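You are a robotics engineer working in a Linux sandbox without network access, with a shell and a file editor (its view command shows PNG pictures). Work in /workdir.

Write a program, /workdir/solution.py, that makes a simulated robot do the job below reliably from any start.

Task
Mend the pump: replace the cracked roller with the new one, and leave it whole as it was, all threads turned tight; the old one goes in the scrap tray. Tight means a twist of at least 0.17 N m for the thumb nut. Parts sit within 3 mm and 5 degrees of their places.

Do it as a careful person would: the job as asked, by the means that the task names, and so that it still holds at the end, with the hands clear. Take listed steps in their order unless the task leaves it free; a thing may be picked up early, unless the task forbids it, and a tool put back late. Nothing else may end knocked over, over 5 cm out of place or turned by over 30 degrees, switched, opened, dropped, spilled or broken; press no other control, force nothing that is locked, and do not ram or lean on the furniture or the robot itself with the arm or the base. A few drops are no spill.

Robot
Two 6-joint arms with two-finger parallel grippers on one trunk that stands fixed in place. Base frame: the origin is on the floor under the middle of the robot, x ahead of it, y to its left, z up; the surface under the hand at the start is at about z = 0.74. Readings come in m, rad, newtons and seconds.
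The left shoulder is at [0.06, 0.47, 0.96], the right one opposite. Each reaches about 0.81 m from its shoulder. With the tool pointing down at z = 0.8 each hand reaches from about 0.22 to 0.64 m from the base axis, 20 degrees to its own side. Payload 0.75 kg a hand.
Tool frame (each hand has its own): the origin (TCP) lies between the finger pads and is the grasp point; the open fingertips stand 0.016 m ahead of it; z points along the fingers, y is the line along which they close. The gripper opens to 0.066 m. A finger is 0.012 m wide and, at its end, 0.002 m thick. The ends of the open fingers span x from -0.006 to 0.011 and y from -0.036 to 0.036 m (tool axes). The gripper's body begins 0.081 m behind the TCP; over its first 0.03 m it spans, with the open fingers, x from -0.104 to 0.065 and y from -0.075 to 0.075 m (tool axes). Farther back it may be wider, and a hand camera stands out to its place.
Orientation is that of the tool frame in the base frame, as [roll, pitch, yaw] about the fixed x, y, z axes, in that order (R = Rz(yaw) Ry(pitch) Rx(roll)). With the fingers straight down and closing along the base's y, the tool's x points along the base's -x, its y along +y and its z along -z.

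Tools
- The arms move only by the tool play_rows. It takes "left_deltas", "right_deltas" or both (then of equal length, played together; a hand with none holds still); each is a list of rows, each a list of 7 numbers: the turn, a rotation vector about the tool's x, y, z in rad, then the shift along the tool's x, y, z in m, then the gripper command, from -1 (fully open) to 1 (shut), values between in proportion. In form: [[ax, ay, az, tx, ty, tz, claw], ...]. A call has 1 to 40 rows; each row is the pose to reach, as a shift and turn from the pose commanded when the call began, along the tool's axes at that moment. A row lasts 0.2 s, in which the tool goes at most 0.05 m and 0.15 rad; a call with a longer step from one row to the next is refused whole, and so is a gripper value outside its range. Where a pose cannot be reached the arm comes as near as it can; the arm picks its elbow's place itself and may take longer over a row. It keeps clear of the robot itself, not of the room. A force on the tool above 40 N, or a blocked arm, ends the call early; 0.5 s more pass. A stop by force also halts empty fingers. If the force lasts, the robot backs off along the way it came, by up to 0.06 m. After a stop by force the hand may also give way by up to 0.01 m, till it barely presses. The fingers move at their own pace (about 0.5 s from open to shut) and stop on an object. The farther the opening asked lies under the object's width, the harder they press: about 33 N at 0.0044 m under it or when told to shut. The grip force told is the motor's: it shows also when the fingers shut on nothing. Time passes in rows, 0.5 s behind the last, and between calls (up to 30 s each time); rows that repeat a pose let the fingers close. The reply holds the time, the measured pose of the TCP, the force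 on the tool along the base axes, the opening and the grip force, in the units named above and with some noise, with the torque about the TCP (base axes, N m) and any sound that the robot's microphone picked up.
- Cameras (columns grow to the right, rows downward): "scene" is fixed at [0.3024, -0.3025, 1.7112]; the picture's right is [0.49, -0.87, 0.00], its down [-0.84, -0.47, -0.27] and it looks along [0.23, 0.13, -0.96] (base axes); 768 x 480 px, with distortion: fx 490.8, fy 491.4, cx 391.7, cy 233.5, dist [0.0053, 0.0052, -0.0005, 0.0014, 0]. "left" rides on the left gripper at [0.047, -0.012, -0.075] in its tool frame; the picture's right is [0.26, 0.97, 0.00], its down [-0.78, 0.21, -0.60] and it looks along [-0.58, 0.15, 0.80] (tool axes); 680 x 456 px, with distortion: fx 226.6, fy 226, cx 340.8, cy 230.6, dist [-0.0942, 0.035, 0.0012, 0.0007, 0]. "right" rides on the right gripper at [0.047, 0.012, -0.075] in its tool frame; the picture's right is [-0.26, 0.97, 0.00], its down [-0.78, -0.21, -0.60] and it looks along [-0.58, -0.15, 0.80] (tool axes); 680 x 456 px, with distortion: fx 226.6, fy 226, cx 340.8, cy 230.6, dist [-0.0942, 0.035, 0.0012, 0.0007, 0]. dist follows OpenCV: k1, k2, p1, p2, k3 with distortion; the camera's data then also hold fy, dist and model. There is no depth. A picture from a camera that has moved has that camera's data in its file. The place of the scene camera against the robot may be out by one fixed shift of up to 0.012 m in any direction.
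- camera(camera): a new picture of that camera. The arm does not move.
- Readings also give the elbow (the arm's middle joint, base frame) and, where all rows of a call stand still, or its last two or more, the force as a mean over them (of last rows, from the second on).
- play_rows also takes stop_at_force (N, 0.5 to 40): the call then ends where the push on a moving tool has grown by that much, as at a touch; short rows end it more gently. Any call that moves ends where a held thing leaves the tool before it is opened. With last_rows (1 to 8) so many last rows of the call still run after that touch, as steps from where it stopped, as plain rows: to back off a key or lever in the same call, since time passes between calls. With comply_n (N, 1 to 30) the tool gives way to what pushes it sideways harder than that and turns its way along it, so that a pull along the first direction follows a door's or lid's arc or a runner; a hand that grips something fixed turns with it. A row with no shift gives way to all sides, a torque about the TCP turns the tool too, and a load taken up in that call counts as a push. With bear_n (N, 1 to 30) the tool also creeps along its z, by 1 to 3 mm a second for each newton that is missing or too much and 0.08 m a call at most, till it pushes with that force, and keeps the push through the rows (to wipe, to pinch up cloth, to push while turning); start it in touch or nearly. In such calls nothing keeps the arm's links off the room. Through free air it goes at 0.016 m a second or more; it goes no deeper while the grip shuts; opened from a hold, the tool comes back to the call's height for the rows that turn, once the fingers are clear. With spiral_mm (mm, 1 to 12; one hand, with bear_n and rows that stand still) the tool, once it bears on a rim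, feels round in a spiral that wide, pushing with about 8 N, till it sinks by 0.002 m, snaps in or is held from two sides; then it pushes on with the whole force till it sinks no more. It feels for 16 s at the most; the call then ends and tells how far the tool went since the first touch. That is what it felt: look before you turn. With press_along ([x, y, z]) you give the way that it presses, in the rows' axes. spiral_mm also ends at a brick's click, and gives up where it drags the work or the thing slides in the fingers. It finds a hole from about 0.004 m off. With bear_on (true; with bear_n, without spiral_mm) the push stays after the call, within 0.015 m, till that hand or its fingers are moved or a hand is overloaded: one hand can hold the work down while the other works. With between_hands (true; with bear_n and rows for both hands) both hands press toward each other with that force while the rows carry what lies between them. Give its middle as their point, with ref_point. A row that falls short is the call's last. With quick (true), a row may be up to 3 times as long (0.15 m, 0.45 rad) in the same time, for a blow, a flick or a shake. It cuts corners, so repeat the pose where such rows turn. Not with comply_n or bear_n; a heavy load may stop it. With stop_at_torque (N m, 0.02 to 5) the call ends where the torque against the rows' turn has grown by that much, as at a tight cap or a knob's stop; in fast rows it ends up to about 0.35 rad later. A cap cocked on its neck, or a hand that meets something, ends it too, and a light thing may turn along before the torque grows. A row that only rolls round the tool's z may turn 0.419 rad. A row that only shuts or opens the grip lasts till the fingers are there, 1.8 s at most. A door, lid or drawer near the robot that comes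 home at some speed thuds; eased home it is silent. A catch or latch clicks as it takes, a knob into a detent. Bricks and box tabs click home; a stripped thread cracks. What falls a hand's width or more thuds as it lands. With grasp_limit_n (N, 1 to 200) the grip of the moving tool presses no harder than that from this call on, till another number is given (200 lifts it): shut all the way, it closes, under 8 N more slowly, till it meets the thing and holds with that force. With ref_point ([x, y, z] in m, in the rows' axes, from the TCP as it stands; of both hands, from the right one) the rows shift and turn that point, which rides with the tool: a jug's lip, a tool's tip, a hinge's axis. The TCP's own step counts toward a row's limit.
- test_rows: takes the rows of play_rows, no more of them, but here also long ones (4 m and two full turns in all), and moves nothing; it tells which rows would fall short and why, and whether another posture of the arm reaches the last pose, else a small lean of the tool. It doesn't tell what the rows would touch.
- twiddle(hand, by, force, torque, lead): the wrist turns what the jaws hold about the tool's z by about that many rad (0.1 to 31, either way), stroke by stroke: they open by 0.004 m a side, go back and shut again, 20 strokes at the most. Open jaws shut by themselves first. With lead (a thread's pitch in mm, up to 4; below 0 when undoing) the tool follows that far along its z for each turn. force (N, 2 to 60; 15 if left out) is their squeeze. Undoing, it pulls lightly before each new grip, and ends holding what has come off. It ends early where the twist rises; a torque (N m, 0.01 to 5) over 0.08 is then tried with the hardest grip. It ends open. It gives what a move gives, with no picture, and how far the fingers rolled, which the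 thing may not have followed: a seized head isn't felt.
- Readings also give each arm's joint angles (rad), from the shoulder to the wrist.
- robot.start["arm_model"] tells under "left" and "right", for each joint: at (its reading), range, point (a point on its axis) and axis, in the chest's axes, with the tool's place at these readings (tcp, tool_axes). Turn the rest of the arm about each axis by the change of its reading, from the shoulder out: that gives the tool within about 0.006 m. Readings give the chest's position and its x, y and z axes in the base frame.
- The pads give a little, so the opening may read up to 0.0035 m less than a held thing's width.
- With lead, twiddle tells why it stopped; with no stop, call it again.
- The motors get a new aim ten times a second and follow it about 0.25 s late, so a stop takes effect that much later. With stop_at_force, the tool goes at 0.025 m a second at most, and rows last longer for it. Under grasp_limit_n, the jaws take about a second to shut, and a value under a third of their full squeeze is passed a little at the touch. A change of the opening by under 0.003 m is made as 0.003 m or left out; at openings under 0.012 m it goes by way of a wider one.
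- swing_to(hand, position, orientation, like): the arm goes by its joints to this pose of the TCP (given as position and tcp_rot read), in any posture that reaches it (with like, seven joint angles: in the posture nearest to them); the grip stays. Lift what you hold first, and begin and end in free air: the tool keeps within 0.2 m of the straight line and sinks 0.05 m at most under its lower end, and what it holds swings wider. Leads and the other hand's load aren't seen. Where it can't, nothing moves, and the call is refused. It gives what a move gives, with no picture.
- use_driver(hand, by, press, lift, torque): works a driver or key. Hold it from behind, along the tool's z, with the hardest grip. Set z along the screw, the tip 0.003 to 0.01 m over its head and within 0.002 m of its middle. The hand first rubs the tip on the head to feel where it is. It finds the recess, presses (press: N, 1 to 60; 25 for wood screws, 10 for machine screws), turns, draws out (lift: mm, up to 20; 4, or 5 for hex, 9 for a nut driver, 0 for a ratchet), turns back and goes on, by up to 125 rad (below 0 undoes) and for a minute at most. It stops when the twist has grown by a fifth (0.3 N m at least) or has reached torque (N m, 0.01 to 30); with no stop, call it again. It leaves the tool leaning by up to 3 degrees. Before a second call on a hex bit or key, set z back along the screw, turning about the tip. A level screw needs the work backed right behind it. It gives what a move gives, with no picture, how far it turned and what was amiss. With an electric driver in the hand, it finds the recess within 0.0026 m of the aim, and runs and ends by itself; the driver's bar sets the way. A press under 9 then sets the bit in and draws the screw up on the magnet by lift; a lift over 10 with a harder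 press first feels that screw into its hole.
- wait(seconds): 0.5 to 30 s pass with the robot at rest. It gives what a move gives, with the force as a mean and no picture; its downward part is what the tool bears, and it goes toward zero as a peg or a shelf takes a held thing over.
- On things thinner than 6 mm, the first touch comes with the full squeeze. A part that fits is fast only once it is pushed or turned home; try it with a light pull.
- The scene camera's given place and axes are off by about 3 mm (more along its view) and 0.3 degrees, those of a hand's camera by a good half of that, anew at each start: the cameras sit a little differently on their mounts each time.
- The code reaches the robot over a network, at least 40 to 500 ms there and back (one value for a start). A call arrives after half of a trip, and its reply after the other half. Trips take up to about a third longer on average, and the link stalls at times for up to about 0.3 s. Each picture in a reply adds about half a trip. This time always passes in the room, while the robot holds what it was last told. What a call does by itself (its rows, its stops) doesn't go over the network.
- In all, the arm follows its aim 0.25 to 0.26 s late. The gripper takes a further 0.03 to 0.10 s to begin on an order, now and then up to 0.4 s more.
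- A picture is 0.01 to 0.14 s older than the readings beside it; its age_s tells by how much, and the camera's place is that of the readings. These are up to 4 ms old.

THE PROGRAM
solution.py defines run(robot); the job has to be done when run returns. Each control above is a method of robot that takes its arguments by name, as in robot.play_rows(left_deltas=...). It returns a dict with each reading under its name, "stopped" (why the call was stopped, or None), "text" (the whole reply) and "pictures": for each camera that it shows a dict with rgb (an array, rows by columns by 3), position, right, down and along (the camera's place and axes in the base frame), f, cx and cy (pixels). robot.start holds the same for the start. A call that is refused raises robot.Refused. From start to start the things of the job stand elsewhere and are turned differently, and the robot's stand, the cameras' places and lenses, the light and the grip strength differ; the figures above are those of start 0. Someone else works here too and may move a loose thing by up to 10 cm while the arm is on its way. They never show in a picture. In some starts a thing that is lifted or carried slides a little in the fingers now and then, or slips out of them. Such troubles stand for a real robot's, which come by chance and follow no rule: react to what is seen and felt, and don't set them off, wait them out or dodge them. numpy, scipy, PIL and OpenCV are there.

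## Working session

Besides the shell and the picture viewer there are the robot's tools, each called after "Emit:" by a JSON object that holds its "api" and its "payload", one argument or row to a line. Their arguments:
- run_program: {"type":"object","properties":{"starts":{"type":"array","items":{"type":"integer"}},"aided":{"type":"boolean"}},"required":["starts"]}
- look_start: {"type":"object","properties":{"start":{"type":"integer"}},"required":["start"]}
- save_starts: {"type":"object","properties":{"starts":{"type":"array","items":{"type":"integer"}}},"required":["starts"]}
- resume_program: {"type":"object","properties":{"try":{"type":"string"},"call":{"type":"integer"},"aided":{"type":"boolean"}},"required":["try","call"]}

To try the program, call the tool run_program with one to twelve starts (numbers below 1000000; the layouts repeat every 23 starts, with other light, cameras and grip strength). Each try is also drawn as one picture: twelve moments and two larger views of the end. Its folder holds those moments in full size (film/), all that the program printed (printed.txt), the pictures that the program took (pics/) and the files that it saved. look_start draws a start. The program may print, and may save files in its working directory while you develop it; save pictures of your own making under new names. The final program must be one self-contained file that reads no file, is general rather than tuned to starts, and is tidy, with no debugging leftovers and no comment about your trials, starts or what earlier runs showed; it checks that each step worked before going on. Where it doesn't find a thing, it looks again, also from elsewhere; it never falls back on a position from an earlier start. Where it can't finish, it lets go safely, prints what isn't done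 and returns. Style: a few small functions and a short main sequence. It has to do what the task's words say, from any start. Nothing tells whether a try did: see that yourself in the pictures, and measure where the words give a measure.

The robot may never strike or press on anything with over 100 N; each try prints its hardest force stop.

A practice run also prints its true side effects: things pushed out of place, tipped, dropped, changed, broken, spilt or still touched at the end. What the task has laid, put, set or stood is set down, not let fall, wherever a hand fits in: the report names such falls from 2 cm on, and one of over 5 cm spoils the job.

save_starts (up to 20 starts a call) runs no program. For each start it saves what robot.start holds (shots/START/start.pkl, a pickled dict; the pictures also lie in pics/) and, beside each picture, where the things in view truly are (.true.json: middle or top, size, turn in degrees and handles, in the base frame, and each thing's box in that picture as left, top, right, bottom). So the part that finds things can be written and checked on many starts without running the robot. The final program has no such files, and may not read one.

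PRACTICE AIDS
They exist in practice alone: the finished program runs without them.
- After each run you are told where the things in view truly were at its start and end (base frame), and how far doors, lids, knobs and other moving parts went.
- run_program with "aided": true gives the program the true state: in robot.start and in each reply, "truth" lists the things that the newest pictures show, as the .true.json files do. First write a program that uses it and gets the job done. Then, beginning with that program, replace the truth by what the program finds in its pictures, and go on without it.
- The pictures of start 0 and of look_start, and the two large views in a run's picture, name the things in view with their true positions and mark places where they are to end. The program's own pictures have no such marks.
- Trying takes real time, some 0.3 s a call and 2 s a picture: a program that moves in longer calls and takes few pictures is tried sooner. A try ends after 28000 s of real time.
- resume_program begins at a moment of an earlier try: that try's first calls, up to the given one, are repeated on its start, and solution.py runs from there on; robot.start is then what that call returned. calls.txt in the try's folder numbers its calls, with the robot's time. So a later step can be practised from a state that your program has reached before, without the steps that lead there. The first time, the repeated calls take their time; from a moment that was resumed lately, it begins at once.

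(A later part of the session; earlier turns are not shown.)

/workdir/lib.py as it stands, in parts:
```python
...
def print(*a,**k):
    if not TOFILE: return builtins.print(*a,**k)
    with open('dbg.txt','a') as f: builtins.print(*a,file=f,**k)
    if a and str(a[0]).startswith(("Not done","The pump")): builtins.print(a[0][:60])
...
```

Emit:
{"api": "run_program", "payload": {
  "starts": [5294,5304,5290,5308,5291,5293,5295,5297,5299,5301,5305,5311]
}}

```text
start 5294: the program ran to its end; ended at 849 s after 426 calls; force stops 0; side effects: none; picture: runs/062_start5294/film.png
truly, at the start (base frame, m): dosing pump housing middle [0.455, -0.143, 0.801], turned -126.0 degrees; pump roller middle [0.47, -0.132, 0.82], turned -126.0 degrees; new roller middle [0.636, 0.119, 0.751], turned -94.0 degrees; roller bridge middle [0.46, -0.146, 0.84], turned -126.0 degrees; pump cover middle [0.46, -0.146, 0.841], turned -126.0 degrees; thumb nut middle [0.496, -0.097, 0.86], turned -126.0 degrees; thumb nut middle [0.425, -0.196, 0.86], turned -126.0 degrees; cracked roller middle [0.45, -0.16, 0.82], turned -126.0 degrees; scrap tray top [0.629, -0.381, 0.744], turned -110.0 degrees; doser spares board middle [0.568, 0.155, 0.75], turned -93.0 degrees
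truly, at the end (base frame, m): dosing pump housing middle [0.455, -0.142, 0.801], turned -125.0 degrees; pump roller middle [0.469, -0.131, 0.82], turned -125.0 degrees; new roller middle [0.45, -0.159, 0.82], turned 161.0 degrees; roller bridge middle [0.46, -0.145, 0.84], turned -126.0 degrees; pump cover middle [0.459, -0.146, 0.841], turned -126.0 degrees; thumb nut middle [0.495, -0.096, 0.86], turned -145.0 degrees; thumb nut middle [0.424, -0.195, 0.86], turned -153.0 degrees; cracked roller middle [0.631, -0.377, 0.758], turned -161.0 degrees; scrap tray top [0.63, -0.381, 0.744], turned -110.0 degrees; scrap tray middle [0.63, -0.381, 0.752], turned -110.0 degrees
Trouble: the thumb nut is not where it should be.
The pump is mended.

start 5304: the program ran to its end; ended at 1131 s after 568 calls; force stops 0; side effects: none; picture: runs/062_start5304/film.png
truly, at the start (base frame, m): dosing pump housing middle [0.464, -0.077, 0.801], turned -102.0 degrees; pump roller middle [0.474, -0.062, 0.82], turned -102.0 degrees; new roller middle [0.597, 0.102, 0.751], turned -97.0 degrees; roller bridge middle [0.47, -0.078, 0.84], turned -102.0 degrees; pump cover middle [0.47, -0.078, 0.841], turned -102.0 degrees; thumb nut middle [0.482, -0.019, 0.86], turned -102.0 degrees; thumb nut middle [0.458, -0.138, 0.86], turned -102.0 degrees; cracked roller middle [0.467, -0.095, 0.82], turned -102.0 degrees; scrap tray top [0.561, -0.343, 0.744], turned -88.0 degrees; doser spares board middle [0.526, 0.146, 0.75], turned -100.0 degrees
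truly, at the end (base frame, m): dosing pump housing middle [0.454, -0.073, 0.801], turned -94.0 degrees; pump roller middle [0.461, -0.057, 0.82], turned -94.0 degrees; new roller middle [0.459, -0.09, 0.82], turned -118.0 degrees; roller bridge middle [0.461, -0.073, 0.84], turned -94.0 degrees; pump cover middle [0.461, -0.073, 0.841], turned -94.0 degrees; thumb nut middle [0.464, -0.013, 0.86], turned -122.0 degrees; thumb nut middle [0.456, -0.134, 0.86], turned -136.0 degrees; cracked roller middle [0.565, -0.341, 0.758], turned -161.0 degrees; scrap tray middle [0.561, -0.343, 0.752], turned -88.0 degrees; doser spares board middle [0.526, 0.146, 0.75], turned -100.0 degrees
The pump is mended.

start 5290: the program ran to its end; ended at 1076 s after 550 calls; force stops 0; side effects: none; picture: runs/062_start5290/film.png
truly, at the start (base frame, m): dosing pump housing middle [0.529, -0.137, 0.801], turned -117.0 degrees; pump roller middle [0.542, -0.125, 0.82], turned -117.0 degrees; new roller middle [0.587, 0.146, 0.762], turned 110.0 degrees; roller bridge middle [0.534, -0.14, 0.84], turned -117.0 degrees; pump cover middle [0.534, -0.14, 0.841], turned -117.0 degrees; thumb nut middle [0.562, -0.086, 0.86], turned -117.0 degrees; thumb nut middle [0.506, -0.195, 0.86], turned -117.0 degrees; cracked roller middle [0.526, -0.156, 0.82], turned -117.0 degrees; scrap tray top [0.516, -0.374, 0.744], turned -91.0 degrees; scrap tray middle [0.516, -0.374, 0.752], turned -91.0 degrees; doser spares board middle [0.546, 0.141, 0.75], turned -78.0 degrees
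truly, at the end (base frame, m): dosing pump housing middle [0.528, -0.137, 0.801], turned -118.0 degrees; pump roller middle [0.541, -0.125, 0.82], turned -118.0 degrees; new roller middle [0.525, -0.155, 0.82], turned 74.0 degrees; roller bridge middle [0.533, -0.14, 0.84], turned -118.0 degrees; pump cover middle [0.533, -0.139, 0.841], turned -118.0 degrees; thumb nut middle [0.562, -0.086, 0.86], turned -138.0 degrees; thumb nut middle [0.504, -0.194, 0.86], turned -134.0 degrees; cracked roller middle [0.52, -0.373, 0.758], turned -160.0 degrees; scrap tray top [0.516, -0.374, 0.744], turned -91.0 degrees; scrap tray middle [0.516, -0.374, 0.752], turned -91.0 degrees
The pump is mended.

start 5308: the program ran to its end; ended at 816 s after 437 calls; force stops 1, the hardest at 40 N; side effects: none; picture: runs/062_start5308/film.png
truly, at the start (base frame, m): dosing pump housing middle [0.443, -0.094, 0.801], turned -22.0 degrees; pump roller middle [0.429, -0.082, 0.82], turned -22.0 degrees; new roller middle [0.583, 0.129, 0.762], turned 14.0 degrees; roller bridge middle [0.445, -0.088, 0.84], turned -22.0 degrees; pump cover middle [0.445, -0.088, 0.841], turned -22.0 degrees; thumb nut middle [0.388, -0.065, 0.86], turned -22.0 degrees; thumb nut middle [0.501, -0.111, 0.86], turned -22.0 degrees; cracked roller middle [0.461, -0.094, 0.82], turned -22.0 degrees; scrap tray top [0.555, -0.314, 0.744], turned -76.0 degrees; doser spares board middle [0.552, 0.171, 0.75], turned -97.0 degrees; scrap tray middle [0.555, -0.314, 0.752], turned -76.0 degrees
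truly, at the end (base frame, m): dosing pump housing middle [0.442, -0.095, 0.801], turned -22.0 degrees; pump roller middle [0.429, -0.082, 0.82], turned -22.0 degrees; new roller middle [0.46, -0.095, 0.82], turned -91.0 degrees; roller bridge middle [0.445, -0.089, 0.84], turned -22.0 degrees; pump cover middle [0.444, -0.088, 0.841], turned -22.0 degrees; thumb nut middle [0.388, -0.066, 0.86], turned -66.0 degrees; thumb nut middle [0.501, -0.112, 0.86], turned -44.0 degrees; cracked roller middle [0.558, -0.314, 0.758], turned 9.0 degrees; scrap tray top [0.555, -0.314, 0.744], turned -76.0 degrees; scrap tray middle [0.555, -0.314, 0.752], turned -76.0 degrees; doser spares board middle [0.552, 0.171, 0.75], turned -97.0 degrees
The pump is mended.

start 5291: the program ran to its end; ended at 856 s after 419 calls; force stops 0; side effects: none; picture: runs/062_start5291/film.png
truly, at the start (base frame, m): dosing pump housing middle [0.429, 0.052, 0.801], turned -135.0 degrees; pump roller middle [0.445, 0.06, 0.82], turned -135.0 degrees; new roller middle [0.603, 0.219, 0.751], turned 87.0 degrees; roller bridge middle [0.433, 0.048, 0.84], turned -135.0 degrees; pump cover middle [0.433, 0.048, 0.841], turned -135.0 degrees; thumb nut middle [0.476, 0.091, 0.86], turned -135.0 degrees; thumb nut middle [0.39, 0.005, 0.86], turned -135.0 degrees; cracked roller middle [0.421, 0.036, 0.82], turned -135.0 degrees; scrap tray top [0.525, -0.239, 0.744], turned -85.0 degrees; scrap tray middle [0.525, -0.239, 0.752], turned -85.0 degrees; doser spares board middle [0.531, 0.244, 0.75], turned -90.0 degrees
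truly, at the end (base frame, m): dosing pump housing middle [0.428, 0.053, 0.801], turned -134.0 degrees; pump roller middle [0.445, 0.06, 0.82], turned -134.0 degrees; new roller middle [0.421, 0.036, 0.82], turned -113.0 degrees; roller bridge middle [0.433, 0.047, 0.84], turned -134.0 degrees; pump cover middle [0.433, 0.048, 0.841], turned -135.0 degrees; thumb nut middle [0.475, 0.092, 0.86], turned -154.0 degrees; thumb nut middle [0.39, 0.005, 0.86], turned -164.0 degrees; cracked roller middle [0.53, -0.239, 0.758], turned -114.0 degrees; scrap tray top [0.525, -0.239, 0.744], turned -85.0 degrees; scrap tray middle [0.525, -0.239, 0.752], turned -85.0 degrees; doser spares board middle [0.531, 0.244, 0.75], turned -90.0 degrees
The pump is mended.

start 5293: the program ran to its end; ended at 1176 s after 547 calls; force stops 0; side effects: none; picture: runs/062_start5293/film.png
truly, at the start (base frame, m): dosing pump housing middle [0.482, 0.067, 0.801], turned -73.0 degrees; pump roller middle [0.482, 0.085, 0.82], turned -73.0 degrees; new roller middle [0.615, 0.249, 0.754], turned -167.0 degrees; roller bridge middle [0.487, 0.069, 0.84], turned -73.0 degrees; pump cover middle [0.487, 0.069, 0.841], turned -73.0 degrees; thumb nut middle [0.469, 0.127, 0.86], turned -73.0 degrees; thumb nut middle [0.506, 0.011, 0.86], turned -73.0 degrees; cracked roller middle [0.493, 0.052, 0.82], turned -73.0 degrees; scrap tray top [0.55, -0.223, 0.744], turned -80.0 degrees; scrap tray middle [0.55, -0.223, 0.752], turned -80.0 degrees; doser spares board middle [0.587, 0.339, 0.75], turned -97.0 degrees
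truly, at the end (base frame, m): dosing pump housing middle [0.478, 0.065, 0.801], turned -77.0 degrees; pump roller middle [0.481, 0.083, 0.82], turned -77.0 degrees; new roller middle [0.488, 0.05, 0.82], turned 146.0 degrees; roller bridge middle [0.484, 0.067, 0.84], turned -77.0 degrees; pump cover middle [0.483, 0.067, 0.841], turned -77.0 degrees; thumb nut middle [0.47, 0.126, 0.86], turned -88.0 degrees; thumb nut middle [0.498, 0.007, 0.86], turned -83.0 degrees; cracked roller middle [0.559, -0.218, 0.758], turned -95.0 degrees; scrap tray top [0.55, -0.223, 0.744], turned -80.0 degrees; doser spares board middle [0.587, 0.339, 0.75], turned -97.0 degrees; scrap tray middle [0.55, -0.223, 0.752], turned -80.0 degrees
Trouble: the cracked roller is not where it should be.
The pump is mended.

start 5295: the program ran to its end; ended at 1070 s after 564 calls; force stops 1, the hardest at 40 N; side effects: none; picture: runs/062_start5295/film.png
truly, at the start (base frame, m): dosing pump housing middle [0.456, -0.063, 0.801], turned -145.0 degrees; pump roller middle [0.474, -0.058, 0.82], turned -145.0 degrees; new roller middle [0.585, 0.178, 0.762], turned 48.0 degrees; roller bridge middle [0.46, -0.068, 0.84], turned -145.0 degrees; pump cover middle [0.46, -0.068, 0.841], turned -145.0 degrees; thumb nut middle [0.51, -0.033, 0.86], turned -145.0 degrees; thumb nut middle [0.41, -0.103, 0.86], turned -145.0 degrees; cracked roller middle [0.445, -0.078, 0.82], turned -145.0 degrees; scrap tray top [0.57, -0.377, 0.744], turned -107.0 degrees; doser spares board middle [0.552, 0.147, 0.75], turned -73.0 degrees; scrap tray middle [0.57, -0.377, 0.752], turned -107.0 degrees
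truly, at the end (base frame, m): dosing pump housing middle [0.457, -0.063, 0.801], turned -145.0 degrees; pump roller middle [0.474, -0.059, 0.82], turned -146.0 degrees; new roller middle [0.446, -0.078, 0.82], turned -13.0 degrees; roller bridge middle [0.46, -0.068, 0.84], turned -145.0 degrees; pump cover middle [0.459, -0.067, 0.841], turned -145.0 degrees; thumb nut middle [0.51, -0.033, 0.86], turned -125.0 degrees; thumb nut middle [0.41, -0.103, 0.86], turned -164.0 degrees; cracked roller middle [0.575, -0.374, 0.758], turned -178.0 degrees; scrap tray top [0.57, -0.377, 0.744], turned -107.0 degrees; scrap tray middle [0.57, -0.377, 0.752], turned -107.0 degrees
The pump is mended.

start 5297: the program ran to its end; ended at 1216 s after 547 calls; force stops 0; side effects: none; picture: runs/062_start5297/film.png
truly, at the start (base frame, m): dosing pump housing middle [0.471, 0.067, 0.801], turned -29.0 degrees; pump roller middle [0.459, 0.08, 0.82], turned -29.0 degrees; new roller middle [0.56, 0.306, 0.751], turned -108.0 degrees; roller bridge middle [0.474, 0.072, 0.84], turned -29.0 degrees; pump cover middle [0.474, 0.072, 0.841], turned -29.0 degrees; thumb nut middle [0.421, 0.101, 0.86], turned -29.0 degrees; thumb nut middle [0.528, 0.043, 0.86], turned -29.0 degrees; cracked roller middle [0.489, 0.064, 0.82], turned -29.0 degrees; scrap tray top [0.623, -0.267, 0.744], turned -97.0 degrees; scrap tray middle [0.623, -0.267, 0.752], turned -97.0 degrees
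truly, at the end (base frame, m): dosing pump housing middle [0.471, 0.067, 0.801], turned -29.0 degrees; pump roller middle [0.459, 0.08, 0.82], turned -29.0 degrees; new roller middle [0.489, 0.064, 0.82], turned -141.0 degrees; roller bridge middle [0.474, 0.072, 0.84], turned -29.0 degrees; pump cover middle [0.474, 0.073, 0.841], turned -29.0 degrees; thumb nut middle [0.421, 0.102, 0.86], turned -49.0 degrees; thumb nut middle [0.528, 0.043, 0.86], turned -31.0 degrees; cracked roller middle [0.628, -0.263, 0.758], turned -102.0 degrees; scrap tray top [0.624, -0.267, 0.744], turned -97.0 degrees; doser spares board middle [0.621, 0.271, 0.75], turned -107.0 degrees; scrap tray middle [0.624, -0.267, 0.752], turned -97.0 degrees
The pump is mended.

start 5299: the program ran to its end; ended at 872 s after 428 calls; force stops 0; side effects: none; picture: runs/062_start5299/film.png
truly, at the start (base frame, m): dosing pump housing middle [0.456, -0.087, 0.801], turned -63.0 degrees; pump roller middle [0.454, -0.069, 0.82], turned -63.0 degrees; new roller middle [0.581, 0.268, 0.751], turned -175.0 degrees; roller bridge middle [0.462, -0.084, 0.84], turned -63.0 degrees; pump cover middle [0.462, -0.084, 0.841], turned -63.0 degrees; thumb nut middle [0.434, -0.03, 0.86], turned -63.0 degrees; thumb nut middle [0.49, -0.138, 0.86], turned -63.0 degrees; cracked roller middle [0.47, -0.099, 0.82], turned -63.0 degrees; scrap tray top [0.575, -0.302, 0.744], turned -66.0 degrees; scrap tray middle [0.575, -0.302, 0.752], turned -66.0 degrees; doser spares board middle [0.581, 0.192, 0.75], turned -92.0 degrees
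truly, at the end (base frame, m): dosing pump housing middle [0.451, -0.089, 0.801], turned -62.0 degrees; pump roller middle [0.448, -0.071, 0.82], turned -62.0 degrees; new roller middle [0.465, -0.101, 0.82], turned -79.0 degrees; roller bridge middle [0.457, -0.086, 0.84], turned -62.0 degrees; pump cover middle [0.457, -0.087, 0.841], turned -62.0 degrees; thumb nut middle [0.428, -0.033, 0.86], turned -82.0 degrees; thumb nut middle [0.485, -0.14, 0.86], turned -87.0 degrees; cracked roller middle [0.581, -0.301, 0.758], turned -153.0 degrees; scrap tray top [0.575, -0.302, 0.744], turned -66.0 degrees; scrap tray middle [0.575, -0.302, 0.752], turned -66.0 degrees; doser spares board middle [0.581, 0.192, 0.75], turned -92.0 degrees
Trouble: the thumb nut is not where it should be.
The pump is mended.

start 5301: the program ran to its end; ended at 1428 s after 692 calls; force stops 1, the hardest at 40 N; side effects: none; picture: runs/062_start5301/film.png
truly, at the start (base frame, m): dosing pump housing middle [0.503, -0.094, 0.801], turned -123.0 degrees; pump roller middle [0.518, -0.083, 0.82], turned -123.0 degrees; new roller middle [0.589, 0.212, 0.751], turned -156.0 degrees; roller bridge middle [0.508, -0.098, 0.84], turned -123.0 degrees; pump cover middle [0.508, -0.098, 0.841], turned -123.0 degrees; thumb nut middle [0.541, -0.046, 0.86], turned -123.0 degrees; thumb nut middle [0.475, -0.149, 0.86], turned -123.0 degrees; cracked roller middle [0.499, -0.112, 0.82], turned -123.0 degrees; scrap tray top [0.546, -0.308, 0.744], turned -90.0 degrees; scrap tray middle [0.546, -0.308, 0.752], turned -90.0 degrees; doser spares board middle [0.633, 0.147, 0.75], turned -60.0 degrees
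truly, at the end (base frame, m): dosing pump housing middle [0.505, -0.096, 0.801], turned -125.0 degrees; pump roller middle [0.52, -0.086, 0.82], turned -125.0 degrees; new roller middle [0.501, -0.114, 0.82], turned 150.0 degrees; roller bridge middle [0.511, -0.1, 0.84], turned -125.0 degrees; pump cover middle [0.511, -0.1, 0.841], turned -125.0 degrees; thumb nut middle [0.544, -0.049, 0.86], turned -150.0 degrees; thumb nut middle [0.475, -0.15, 0.86], turned -168.0 degrees; cracked roller middle [0.547, -0.305, 0.758], turned -152.0 degrees; scrap tray top [0.546, -0.308, 0.744], turned -90.0 degrees; scrap tray middle [0.546, -0.308, 0.752], turned -90.0 degrees
Trouble: the cover is not in the fingers.
Trouble: the new roller is not where it should be.
The pump is mended.

start 5305: the program ran to its end; ended at 853 s after 451 calls; force stops 1, the hardest at 40 N; side effects: none; picture: runs/062_start5305/film.png
truly, at the start (base frame, m): dosing pump housing middle [0.434, -0.002, 0.801], turned -114.0 degrees; pump roller middle [0.447, 0.011, 0.82], turned -114.0 degrees; new roller middle [0.586, 0.195, 0.754], turned -149.0 degrees; roller bridge middle [0.44, -0.005, 0.84], turned -114.0 degrees; pump cover middle [0.44, -0.005, 0.841], turned -114.0 degrees; thumb nut middle [0.465, 0.051, 0.86], turned -114.0 degrees; thumb nut middle [0.414, -0.06, 0.86], turned -114.0 degrees; cracked roller middle [0.432, -0.02, 0.82], turned -114.0 degrees; scrap tray top [0.524, -0.311, 0.744], turned -72.0 degrees; doser spares board middle [0.495, 0.228, 0.75], turned -68.0 degrees; scrap tray middle [0.524, -0.311, 0.752], turned -72.0 degrees
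truly, at the end (base frame, m): dosing pump housing middle [0.432, 0.002, 0.801], turned -111.0 degrees; pump roller middle [0.444, 0.015, 0.82], turned -111.0 degrees; new roller middle [0.432, -0.016, 0.82], turned 137.0 degrees; roller bridge middle [0.437, -0.001, 0.84], turned -111.0 degrees; pump cover middle [0.437, 0.0, 0.841], turned -111.0 degrees; thumb nut middle [0.459, 0.056, 0.86], turned -104.0 degrees; thumb nut middle [0.416, -0.058, 0.86], turned -147.0 degrees; cracked roller middle [0.527, -0.312, 0.758], turned -148.0 degrees; scrap tray top [0.524, -0.311, 0.744], turned -72.0 degrees; scrap tray middle [0.524, -0.311, 0.752], turned -72.0 degrees; doser spares board middle [0.495, 0.228, 0.75], turned -68.0 degrees
The pump is mended.

start 5311: the program ran to its end; ended at 1228 s after 571 calls; force stops 3, the hardest at 40 N; side effects: none; picture: runs/062_start5311/film.png
truly, at the start (base frame, m): dosing pump housing middle [0.475, -0.077, 0.801], turned -168.0 degrees; pump roller middle [0.494, -0.079, 0.82], turned -168.0 degrees; new roller middle [0.523, 0.142, 0.754], turned -27.0 degrees; roller bridge middle [0.477, -0.083, 0.84], turned -168.0 degrees; pump cover middle [0.477, -0.083, 0.841], turned -168.0 degrees; thumb nut middle [0.536, -0.071, 0.86], turned -168.0 degrees; thumb nut middle [0.417, -0.095, 0.86], turned -168.0 degrees; cracked roller middle [0.46, -0.086, 0.82], turned -168.0 degrees; scrap tray top [0.622, -0.287, 0.744], turned -105.0 degrees; doser spares board middle [0.55, 0.23, 0.75], turned -80.0 degrees
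truly, at the end (base frame, m): dosing pump housing middle [0.478, -0.078, 0.801], turned -169.0 degrees; pump roller middle [0.495, -0.08, 0.82], turned -168.0 degrees; new roller middle [0.462, -0.086, 0.82], turned -96.0 degrees; roller bridge middle [0.478, -0.083, 0.84], turned -169.0 degrees; pump cover middle [0.478, -0.083, 0.841], turned -169.0 degrees; thumb nut middle [0.539, -0.072, 0.86], turned 162.0 degrees; thumb nut middle [0.419, -0.095, 0.86], turned -172.0 degrees; cracked roller middle [0.626, -0.285, 0.758], turned -171.0 degrees; scrap tray top [0.622, -0.287, 0.744], turned -105.0 degrees; doser spares board middle [0.55, 0.23, 0.75], turned -80.0 degrees; scrap tray middle [0.622, -0.287, 0.752], turned -105.0 degrees
Trouble: the new roller is not where it should be.
Trouble: stopped in row 6 (right hand): the held thing left the tool; the commanded pose is now the measured one.
The pump is mended.
```

Emit:
{"api": "run_program", "payload": {
  "starts": [5292,5296,5298,5300,5302,5303,5306,5307,5309,5310,5312]
}}

```text
start 5292: the program ran to its end; ended at 1323 s after 620 calls; force stops 0; side effects: none; picture: runs/063_start5292/film.png
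truly, at the start (base frame, m): dosing pump housing middle [0.507, -0.104, 0.801], turned -118.0 degrees; pump roller middle [0.521, -0.091, 0.82], turned -118.0 degrees; new roller middle [0.471, 0.215, 0.751], turned -119.0 degrees; roller bridge middle [0.513, -0.107, 0.84], turned -118.0 degrees; pump cover middle [0.513, -0.107, 0.841], turned -118.0 degrees; thumb nut middle [0.541, -0.053, 0.86], turned -118.0 degrees; thumb nut middle [0.484, -0.16, 0.86], turned -118.0 degrees; cracked roller middle [0.505, -0.122, 0.82], turned -118.0 degrees; scrap tray top [0.51, -0.39, 0.744], turned -107.0 degrees; scrap tray middle [0.51, -0.39, 0.752], turned -107.0 degrees; doser spares board middle [0.536, 0.158, 0.75], turned -95.0 degrees
truly, at the end (base frame, m): dosing pump housing middle [0.5, -0.103, 0.801], turned -114.0 degrees; pump roller middle [0.512, -0.09, 0.82], turned -114.0 degrees; new roller middle [0.498, -0.121, 0.82], turned -122.0 degrees; roller bridge middle [0.505, -0.106, 0.84], turned -114.0 degrees; pump cover middle [0.505, -0.105, 0.841], turned -114.0 degrees; thumb nut middle [0.53, -0.05, 0.86], turned -166.0 degrees; thumb nut middle [0.481, -0.161, 0.86], turned -127.0 degrees; cracked roller middle [0.51, -0.387, 0.758], turned -162.0 degrees; scrap tray top [0.51, -0.39, 0.744], turned -107.0 degrees; scrap tray middle [0.51, -0.39, 0.752], turned -107.0 degrees; doser spares board middle [0.536, 0.158, 0.75], turned -95.0 degrees
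Trouble: the place is out of reach.
The pump is mended.

start 5296: the program ran to its end; ended at 1143 s after 554 calls; force stops 0; side effects: none; picture: runs/063_start5296/film.png
truly, at the start (base frame, m): dosing pump housing middle [0.465, -0.069, 0.801], turned -140.0 degrees; pump roller middle [0.482, -0.062, 0.82], turned -140.0 degrees; new roller middle [0.537, 0.207, 0.751], turned 11.0 degrees; roller bridge middle [0.468, -0.073, 0.84], turned -140.0 degrees; pump cover middle [0.468, -0.073, 0.841], turned -140.0 degrees; thumb nut middle [0.515, -0.034, 0.86], turned -140.0 degrees; thumb nut middle [0.422, -0.113, 0.86], turned -140.0 degrees; cracked roller middle [0.455, -0.084, 0.82], turned -140.0 degrees; scrap tray top [0.62, -0.39, 0.744], turned -99.0 degrees; doser spares board middle [0.587, 0.131, 0.75], turned -86.0 degrees; scrap tray middle [0.62, -0.39, 0.752], turned -99.0 degrees
truly, at the end (base frame, m): dosing pump housing middle [0.465, -0.069, 0.801], turned -140.0 degrees; pump roller middle [0.482, -0.063, 0.82], turned -141.0 degrees; new roller middle [0.456, -0.084, 0.82], turned -46.0 degrees; roller bridge middle [0.469, -0.074, 0.84], turned -140.0 degrees; pump cover middle [0.469, -0.074, 0.841], turned -140.0 degrees; thumb nut middle [0.516, -0.034, 0.86], turned -154.0 degrees; thumb nut middle [0.422, -0.112, 0.86], turned -174.0 degrees; cracked roller middle [0.623, -0.387, 0.758], turned -175.0 degrees; scrap tray top [0.62, -0.39, 0.744], turned -99.0 degrees; scrap tray middle [0.62, -0.39, 0.752], turned -99.0 degrees
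The pump is mended.

start 5298: the program ran to its end; ended at 1137 s after 552 calls; force stops 0; side effects: none; picture: runs/063_start5298/film.png
truly, at the start (base frame, m): dosing pump housing middle [0.46, -0.059, 0.801], turned -83.0 degrees; pump roller middle [0.463, -0.041, 0.82], turned -83.0 degrees; new roller middle [0.564, 0.263, 0.751], turned -10.0 degrees; roller bridge middle [0.466, -0.058, 0.84], turned -83.0 degrees; pump cover middle [0.466, -0.058, 0.841], turned -83.0 degrees; thumb nut middle [0.458, 0.002, 0.86], turned -83.0 degrees; thumb nut middle [0.473, -0.119, 0.86], turned -83.0 degrees; cracked roller middle [0.468, -0.075, 0.82], turned -83.0 degrees; scrap tray top [0.546, -0.304, 0.744], turned -87.0 degrees; scrap tray middle [0.546, -0.304, 0.752], turned -87.0 degrees; doser spares board middle [0.549, 0.196, 0.75], turned -97.0 degrees
truly, at the end (base frame, m): dosing pump housing middle [0.458, -0.056, 0.801], turned -81.0 degrees; pump roller middle [0.461, -0.039, 0.82], turned -81.0 degrees; new roller middle [0.467, -0.072, 0.82], turned 126.0 degrees; roller bridge middle [0.464, -0.055, 0.84], turned -81.0 degrees; pump cover middle [0.464, -0.055, 0.841], turned -81.0 degrees; thumb nut middle [0.454, 0.005, 0.86], turned -113.0 degrees; thumb nut middle [0.474, -0.116, 0.86], turned -102.0 degrees; cracked roller middle [0.547, -0.304, 0.758], turned -152.0 degrees; scrap tray top [0.546, -0.304, 0.744], turned -87.0 degrees; scrap tray middle [0.546, -0.304, 0.752], turned -87.0 degrees; doser spares board middle [0.549, 0.196, 0.75], turned -97.0 degrees
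The pump is mended.

start 5300: the program ran to its end; ended at 788 s after 385 calls; force stops 0; side effects: none; picture: runs/063_start5300/film.png
truly, at the start (base frame, m): dosing pump housing middle [0.417, 0.053, 0.801], turned -144.0 degrees; pump roller middle [0.434, 0.058, 0.82], turned -144.0 degrees; new roller middle [0.553, 0.267, 0.762], turned 52.0 degrees; roller bridge middle [0.421, 0.048, 0.84], turned -144.0 degrees; pump cover middle [0.421, 0.048, 0.841], turned -144.0 degrees; thumb nut middle [0.47, 0.084, 0.86], turned -144.0 degrees; thumb nut middle [0.371, 0.012, 0.86], turned -144.0 degrees; cracked roller middle [0.407, 0.038, 0.82], turned -144.0 degrees; scrap tray top [0.497, -0.268, 0.744], turned -87.0 degrees; doser spares board middle [0.501, 0.236, 0.75], turned -108.0 degrees; scrap tray middle [0.497, -0.268, 0.752], turned -87.0 degrees
truly, at the end (base frame, m): dosing pump housing middle [0.416, 0.054, 0.801], turned -143.0 degrees; pump roller middle [0.433, 0.059, 0.82], turned -143.0 degrees; new roller middle [0.406, 0.038, 0.82], turned 103.0 degrees; roller bridge middle [0.42, 0.048, 0.84], turned -143.0 degrees; pump cover middle [0.419, 0.048, 0.841], turned -143.0 degrees; thumb nut middle [0.468, 0.086, 0.86], turned -149.0 degrees; thumb nut middle [0.371, 0.012, 0.86], turned -163.0 degrees; cracked roller middle [0.499, -0.27, 0.758], turned 85.0 degrees; scrap tray top [0.497, -0.268, 0.744], turned -87.0 degrees; scrap tray middle [0.497, -0.268, 0.752], turned -87.0 degrees; doser spares board middle [0.501, 0.236, 0.75], turned -108.0 degrees
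The pump is mended.

start 5302: the program ran to its end; ended at 1070 s after 526 calls; force stops 0; side effects: none; picture: runs/063_start5302/film.png
truly, at the start (base frame, m): dosing pump housing middle [0.526, -0.102, 0.801], turned -117.0 degrees; pump roller middle [0.539, -0.09, 0.82], turned -117.0 degrees; new roller middle [0.474, 0.146, 0.762], turned -66.0 degrees; roller bridge middle [0.531, -0.105, 0.84], turned -117.0 degrees; pump cover middle [0.531, -0.105, 0.841], turned -117.0 degrees; thumb nut middle [0.558, -0.051, 0.86], turned -117.0 degrees; thumb nut middle [0.504, -0.16, 0.86], turned -117.0 degrees; cracked roller middle [0.523, -0.12, 0.82], turned -117.0 degrees; scrap tray top [0.509, -0.358, 0.744], turned -94.0 degrees; doser spares board middle [0.51, 0.17, 0.75], turned -72.0 degrees; scrap tray middle [0.509, -0.358, 0.752], turned -94.0 degrees
truly, at the end (base frame, m): dosing pump housing middle [0.522, -0.102, 0.801], turned -115.0 degrees; pump roller middle [0.535, -0.089, 0.82], turned -115.0 degrees; new roller middle [0.52, -0.12, 0.82], turned -93.0 degrees; roller bridge middle [0.528, -0.105, 0.84], turned -115.0 degrees; pump cover middle [0.526, -0.104, 0.841], turned -115.0 degrees; thumb nut middle [0.553, -0.049, 0.86], turned -154.0 degrees; thumb nut middle [0.502, -0.16, 0.86], turned -128.0 degrees; cracked roller middle [0.511, -0.357, 0.758], turned -157.0 degrees; scrap tray top [0.509, -0.358, 0.744], turned -94.0 degrees; scrap tray middle [0.509, -0.358, 0.752], turned -94.0 degrees; doser spares board middle [0.51, 0.17, 0.75], turned -72.0 degrees
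The pump is mended.

start 5303: the program ran to its end; ended at 976 s after 518 calls; force stops 3, the hardest at 40 N; side effects: none; picture: runs/063_start5303/film.png
truly, at the start (base frame, m): dosing pump housing middle [0.464, -0.068, 0.801], turned -52.0 degrees; pump roller middle [0.458, -0.051, 0.82], turned -52.0 degrees; new roller middle [0.496, 0.188, 0.762], turned -161.0 degrees; roller bridge middle [0.469, -0.064, 0.84], turned -52.0 degrees; pump cover middle [0.469, -0.064, 0.841], turned -52.0 degrees; thumb nut middle [0.431, -0.016, 0.86], turned -52.0 degrees; thumb nut middle [0.507, -0.112, 0.86], turned -52.0 degrees; cracked roller middle [0.48, -0.078, 0.82], turned -52.0 degrees; scrap tray top [0.5, -0.299, 0.744], turned -117.0 degrees; doser spares board middle [0.522, 0.214, 0.75], turned -81.0 degrees; scrap tray middle [0.5, -0.299, 0.752], turned -117.0 degrees
truly, at the end (base frame, m): dosing pump housing middle [0.452, -0.072, 0.801], turned -42.0 degrees; pump roller middle [0.443, -0.055, 0.82], turned -42.0 degrees; new roller middle [0.469, -0.078, 0.82], turned 71.0 degrees; roller bridge middle [0.456, -0.066, 0.84], turned -42.0 degrees; pump cover middle [0.456, -0.066, 0.841], turned -42.0 degrees; thumb nut middle [0.41, -0.026, 0.86], turned -16.0 degrees; thumb nut middle [0.501, -0.108, 0.86], turned -71.0 degrees; scrap tray top [0.5, -0.299, 0.744], turned -117.0 degrees; scrap tray middle [0.5, -0.299, 0.752], turned -117.0 degrees; doser spares board middle [0.522, 0.214, 0.75], turned -81.0 degrees
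Trouble: the fingers lost the thumb nut.
The pump is mended.

start 5306: the program ran to its end; ended at 1170 s after 521 calls; force stops 0; side effects: none; picture: runs/063_start5306/film.png
truly, at the start (base frame, m): dosing pump housing middle [0.467, -0.088, 0.801], turned -117.0 degrees; pump roller middle [0.481, -0.075, 0.82], turned -117.0 degrees; new roller middle [0.557, 0.16, 0.762], turned -76.0 degrees; roller bridge middle [0.473, -0.091, 0.84], turned -117.0 degrees; pump cover middle [0.473, -0.091, 0.841], turned -117.0 degrees; thumb nut middle [0.501, -0.036, 0.86], turned -117.0 degrees; thumb nut middle [0.445, -0.145, 0.86], turned -117.0 degrees; cracked roller middle [0.465, -0.106, 0.82], turned -117.0 degrees; scrap tray top [0.554, -0.322, 0.744], turned -77.0 degrees; scrap tray middle [0.554, -0.322, 0.752], turned -77.0 degrees; doser spares board middle [0.533, 0.211, 0.75], turned -98.0 degrees
truly, at the end (base frame, m): dosing pump housing middle [0.468, -0.09, 0.801], turned -119.0 degrees; pump roller middle [0.482, -0.078, 0.82], turned -118.0 degrees; new roller middle [0.466, -0.107, 0.82], turned -114.0 degrees; roller bridge middle [0.474, -0.093, 0.84], turned -119.0 degrees; pump cover middle [0.474, -0.092, 0.841], turned -119.0 degrees; thumb nut middle [0.503, -0.039, 0.86], turned -126.0 degrees; thumb nut middle [0.444, -0.146, 0.86], turned -133.0 degrees; cracked roller middle [0.558, -0.321, 0.758], turned -152.0 degrees; scrap tray top [0.554, -0.322, 0.744], turned -77.0 degrees; scrap tray middle [0.554, -0.322, 0.752], turned -77.0 degrees; doser spares board middle [0.533, 0.211, 0.75], turned -98.0 degrees
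The pump is mended.

start 5307: the program ran to its end; ended at 1155 s after 537 calls; force stops 0; side effects: none; picture: runs/063_start5307/film.png
truly, at the start (base frame, m): dosing pump housing middle [0.437, -0.074, 0.801], turned -120.0 degrees; pump roller middle [0.451, -0.062, 0.82], turned -120.0 degrees; new roller middle [0.561, 0.197, 0.762], turned 9.0 degrees; roller bridge middle [0.443, -0.077, 0.84], turned -120.0 degrees; pump cover middle [0.443, -0.077, 0.841], turned -120.0 degrees; thumb nut middle [0.473, -0.024, 0.86], turned -120.0 degrees; thumb nut middle [0.412, -0.129, 0.86], turned -120.0 degrees; cracked roller middle [0.434, -0.091, 0.82], turned -120.0 degrees; scrap tray top [0.501, -0.299, 0.744], turned -115.0 degrees; doser spares board middle [0.538, 0.171, 0.75], turned -118.0 degrees; scrap tray middle [0.501, -0.299, 0.752], turned -115.0 degrees
truly, at the end (base frame, m): dosing pump housing middle [0.437, -0.074, 0.801], turned -121.0 degrees; pump roller middle [0.451, -0.063, 0.82], turned -121.0 degrees; new roller middle [0.434, -0.091, 0.82], turned -43.0 degrees; roller bridge middle [0.443, -0.078, 0.84], turned -121.0 degrees; pump cover middle [0.442, -0.077, 0.841], turned -121.0 degrees; thumb nut middle [0.474, -0.024, 0.86], turned 178.0 degrees; thumb nut middle [0.412, -0.129, 0.86], turned -142.0 degrees; cracked roller middle [0.503, -0.298, 0.758], turned -150.0 degrees; scrap tray top [0.501, -0.299, 0.744], turned -115.0 degrees; scrap tray middle [0.501, -0.299, 0.752], turned -115.0 degrees; doser spares board middle [0.538, 0.171, 0.75], turned -118.0 degrees
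Trouble: the cover is not where it should be.
The pump is mended.

start 5309: the program ran to its end; ended at 856 s after 393 calls; force stops 0; side effects: none; picture: runs/063_start5309/film.png
truly, at the start (base frame, m): dosing pump housing middle [0.355, -0.016, 0.801], turned -140.0 degrees; pump roller middle [0.372, -0.01, 0.82], turned -140.0 degrees; new roller middle [0.578, 0.222, 0.762], turned 91.0 degrees; roller bridge middle [0.359, -0.021, 0.84], turned -140.0 degrees; pump cover middle [0.359, -0.021, 0.841], turned -140.0 degrees; thumb nut middle [0.406, 0.018, 0.86], turned -140.0 degrees; thumb nut middle [0.312, -0.06, 0.86], turned -140.0 degrees; cracked roller middle [0.345, -0.032, 0.82], turned -140.0 degrees; scrap tray top [0.549, -0.264, 0.744], turned -88.0 degrees; doser spares board middle [0.53, 0.239, 0.75], turned -78.0 degrees; scrap tray middle [0.549, -0.264, 0.752], turned -88.0 degrees
truly, at the end (base frame, m): dosing pump housing middle [0.355, -0.014, 0.801], turned -138.0 degrees; pump roller middle [0.372, -0.007, 0.82], turned -138.0 degrees; new roller middle [0.346, -0.03, 0.82], turned 38.0 degrees; roller bridge middle [0.359, -0.018, 0.84], turned -138.0 degrees; pump cover middle [0.359, -0.019, 0.841], turned -138.0 degrees; thumb nut middle [0.404, 0.022, 0.86], turned -137.0 degrees; thumb nut middle [0.313, -0.06, 0.86], turned -150.0 degrees; cracked roller middle [0.552, -0.261, 0.758], turned -166.0 degrees; scrap tray top [0.549, -0.264, 0.744], turned -88.0 degrees; scrap tray middle [0.549, -0.264, 0.752], turned -88.0 degrees; doser spares board middle [0.53, 0.239, 0.75], turned -78.0 degrees
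The pump is mended.

start 5310: the program ran to its end; ended at 1017 s after 508 calls; force stops 0; side effects: none; picture: runs/063_start5310/film.png
truly, at the start (base frame, m): dosing pump housing middle [0.441, -0.035, 0.801], turned -97.0 degrees; pump roller middle [0.449, -0.019, 0.82], turned -97.0 degrees; new roller middle [0.545, 0.249, 0.762], turned 59.0 degrees; roller bridge middle [0.447, -0.036, 0.84], turned -97.0 degrees; pump cover middle [0.447, -0.036, 0.841], turned -97.0 degrees; thumb nut middle [0.454, 0.025, 0.86], turned -97.0 degrees; thumb nut middle [0.44, -0.097, 0.86], turned -97.0 degrees; cracked roller middle [0.445, -0.053, 0.82], turned -97.0 degrees; scrap tray top [0.571, -0.223, 0.744], turned -123.0 degrees; doser spares board middle [0.516, 0.237, 0.75], turned -117.0 degrees; scrap tray middle [0.571, -0.223, 0.752], turned -123.0 degrees
truly, at the end (base frame, m): dosing pump housing middle [0.438, -0.032, 0.801], turned -94.0 degrees; pump roller middle [0.445, -0.016, 0.82], turned -94.0 degrees; new roller middle [0.442, -0.049, 0.82], turned 33.0 degrees; roller bridge middle [0.444, -0.032, 0.84], turned -95.0 degrees; pump cover middle [0.444, -0.033, 0.841], turned -95.0 degrees; thumb nut middle [0.448, 0.028, 0.86], turned -80.0 degrees; thumb nut middle [0.439, -0.094, 0.86], turned -95.0 degrees; cracked roller middle [0.576, -0.219, 0.758], turned -145.0 degrees; scrap tray top [0.571, -0.223, 0.744], turned -123.0 degrees; doser spares board middle [0.516, 0.237, 0.75], turned -117.0 degrees; scrap tray middle [0.571, -0.223, 0.752], turned -123.0 degrees
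Trouble: the thumb nut is not where it should be.
The pump is mended.

start 5312: the program ran to its end; ended at 1022 s after 529 calls; force stops 0; side effects: none; picture: runs/063_start5312/film.png
truly, at the start (base frame, m): dosing pump housing middle [0.516, -0.102, 0.801], turned -110.0 degrees; pump roller middle [0.528, -0.088, 0.82], turned -110.0 degrees; new roller middle [0.542, 0.209, 0.754], turned 169.0 degrees; roller bridge middle [0.522, -0.104, 0.84], turned -110.0 degrees; pump cover middle [0.522, -0.104, 0.841], turned -110.0 degrees; thumb nut middle [0.543, -0.047, 0.86], turned -110.0 degrees; thumb nut middle [0.501, -0.161, 0.86], turned -110.0 degrees; cracked roller middle [0.516, -0.12, 0.82], turned -110.0 degrees; scrap tray top [0.582, -0.333, 0.744], turned -66.0 degrees; doser spares board middle [0.512, 0.132, 0.75], turned -87.0 degrees
truly, at the end (base frame, m): dosing pump housing middle [0.514, -0.101, 0.801], turned -107.0 degrees; pump roller middle [0.524, -0.086, 0.82], turned -106.0 degrees; new roller middle [0.514, -0.119, 0.82], turned 140.0 degrees; roller bridge middle [0.52, -0.102, 0.84], turned -107.0 degrees; pump cover middle [0.52, -0.102, 0.841], turned -107.0 degrees; thumb nut middle [0.537, -0.044, 0.86], turned -131.0 degrees; thumb nut middle [0.502, -0.161, 0.86], turned -120.0 degrees; cracked roller middle [0.584, -0.332, 0.758], turned -153.0 degrees; scrap tray top [0.582, -0.333, 0.744], turned -66.0 degrees; scrap tray middle [0.582, -0.333, 0.752], turned -66.0 degrees
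The pump is mended.
```

```bash
cd /workdir && cmp solution.py final_v062.py && python3 - <<'EOF'
from PIL import Image
import glob
fs=sorted(glob.glob('runs/063_start5303/pics/*.png'))[-3:]
print(fs)
ims=[Image.open(f) for f in fs]
o=Image.new('RGB',(sum(i.width for i in ims),ims[0].height));x=0
for i in ims:o.paste(i,(x,0));x+=i.width
o.resize((1530,342)).save('/tmp/e5303.png')
EOF
grep -nE "DBG|open\(|pickle|imwrite|truth" solution.py; grep -n "print(" solution.py
```

```text
['runs/063_start5303/pics/563_right.png', 'runs/063_start5303/pics/567_right.png', 'runs/063_start5303/pics/569_right.png']
1253:                print(f"Trouble: {trouble}.")
1279:    print("Not done: " + "; ".join(step[0] for step in steps) + "." if steps else "The pump is mended.")
```

View /tmp/e5303.png

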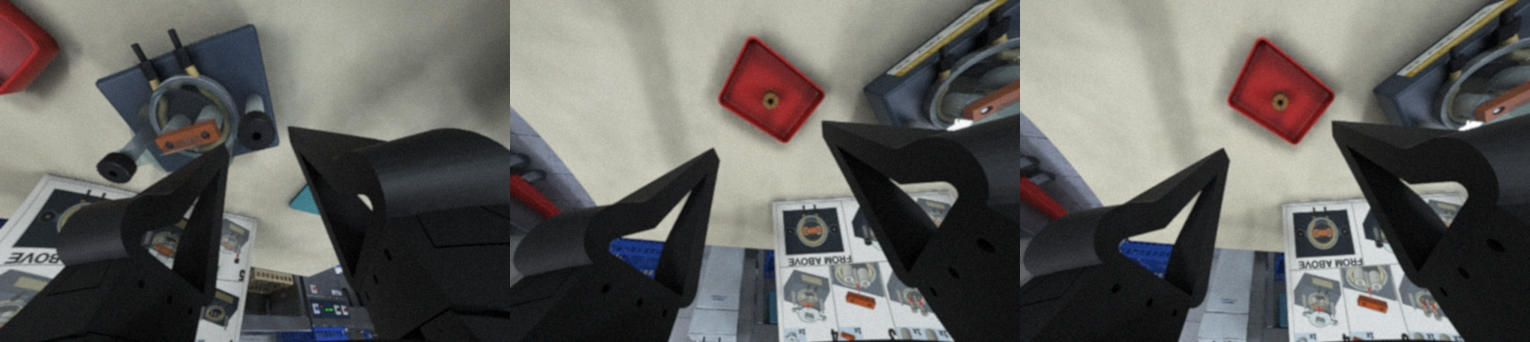

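```bash
cd /workdir && python3 - <<'EOF'
import glob
from PIL import Image, ImageDraw
rows=[]
for r in ('062_start5301','062_start5311'):
    C=[l.split() for l in open(f'runs/{r}/calls.txt') if l[0].isdigit()]
    pics=[f for f in sorted(glob.glob(f'runs/{r}/pics/*.png')) if '/000_' not in f]
    kinds=[c[-1] for c in C]
    for i,k in enumerate(kinds):
        if k=='swing_to' and kinds[i-4:i]==['play_rows']*4:
            n=kinds[:i].count('camera'); print(r,C[i],n,len(pics),kinds.count('camera'))
            rows.append((r,pics[n-2:n+4]))
o=Image.new('RGB',(6*320,215*len(rows)))
for y,(r,fs) in enumerate(rows):
    for x,f in enumerate(fs):
        o.paste(Image.open(f).resize((320,215)),(320*x,215*y)); ImageDraw.Draw(o).text((320*x+3,215*y+200),r[-4:]+' '+f.split('/')[-1],fill='yellow')
o.save('/tmp/slips.png')
EOF
```

```text
062_start5301 ['252', '561.0', 's', 'swing_to'] 70 180 180
062_start5311 ['200', '455.6', 's', 'swing_to'] 63 161 161
```

View /tmp/slips.png

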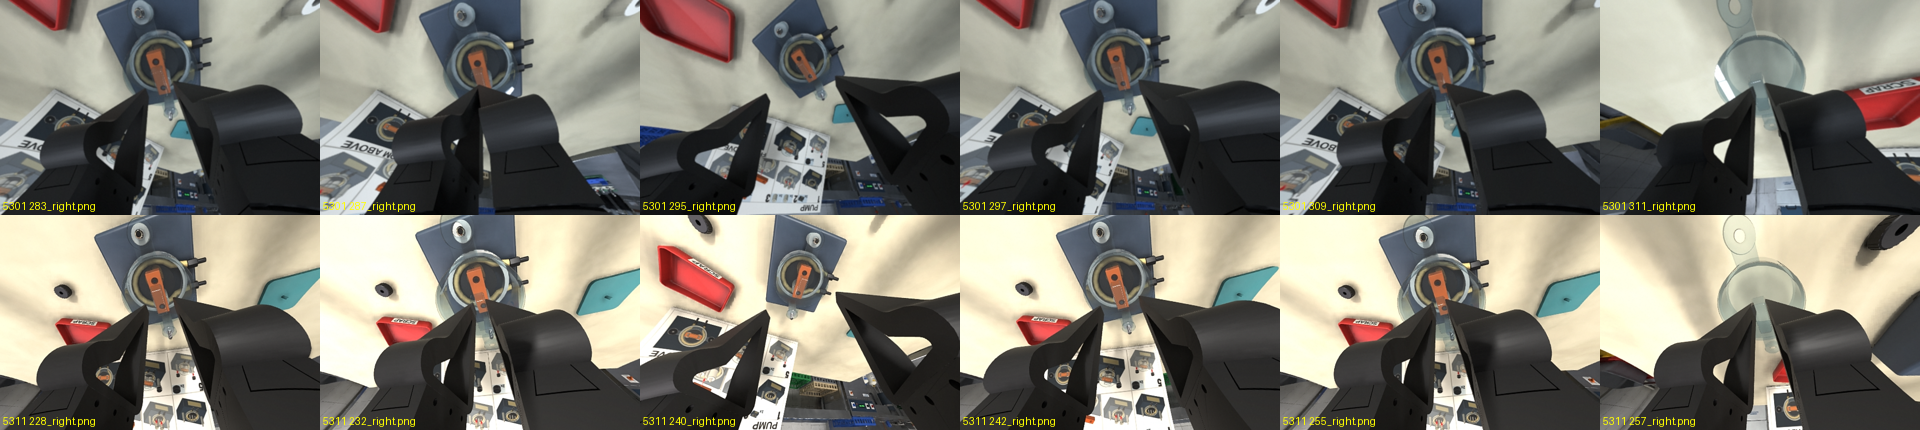

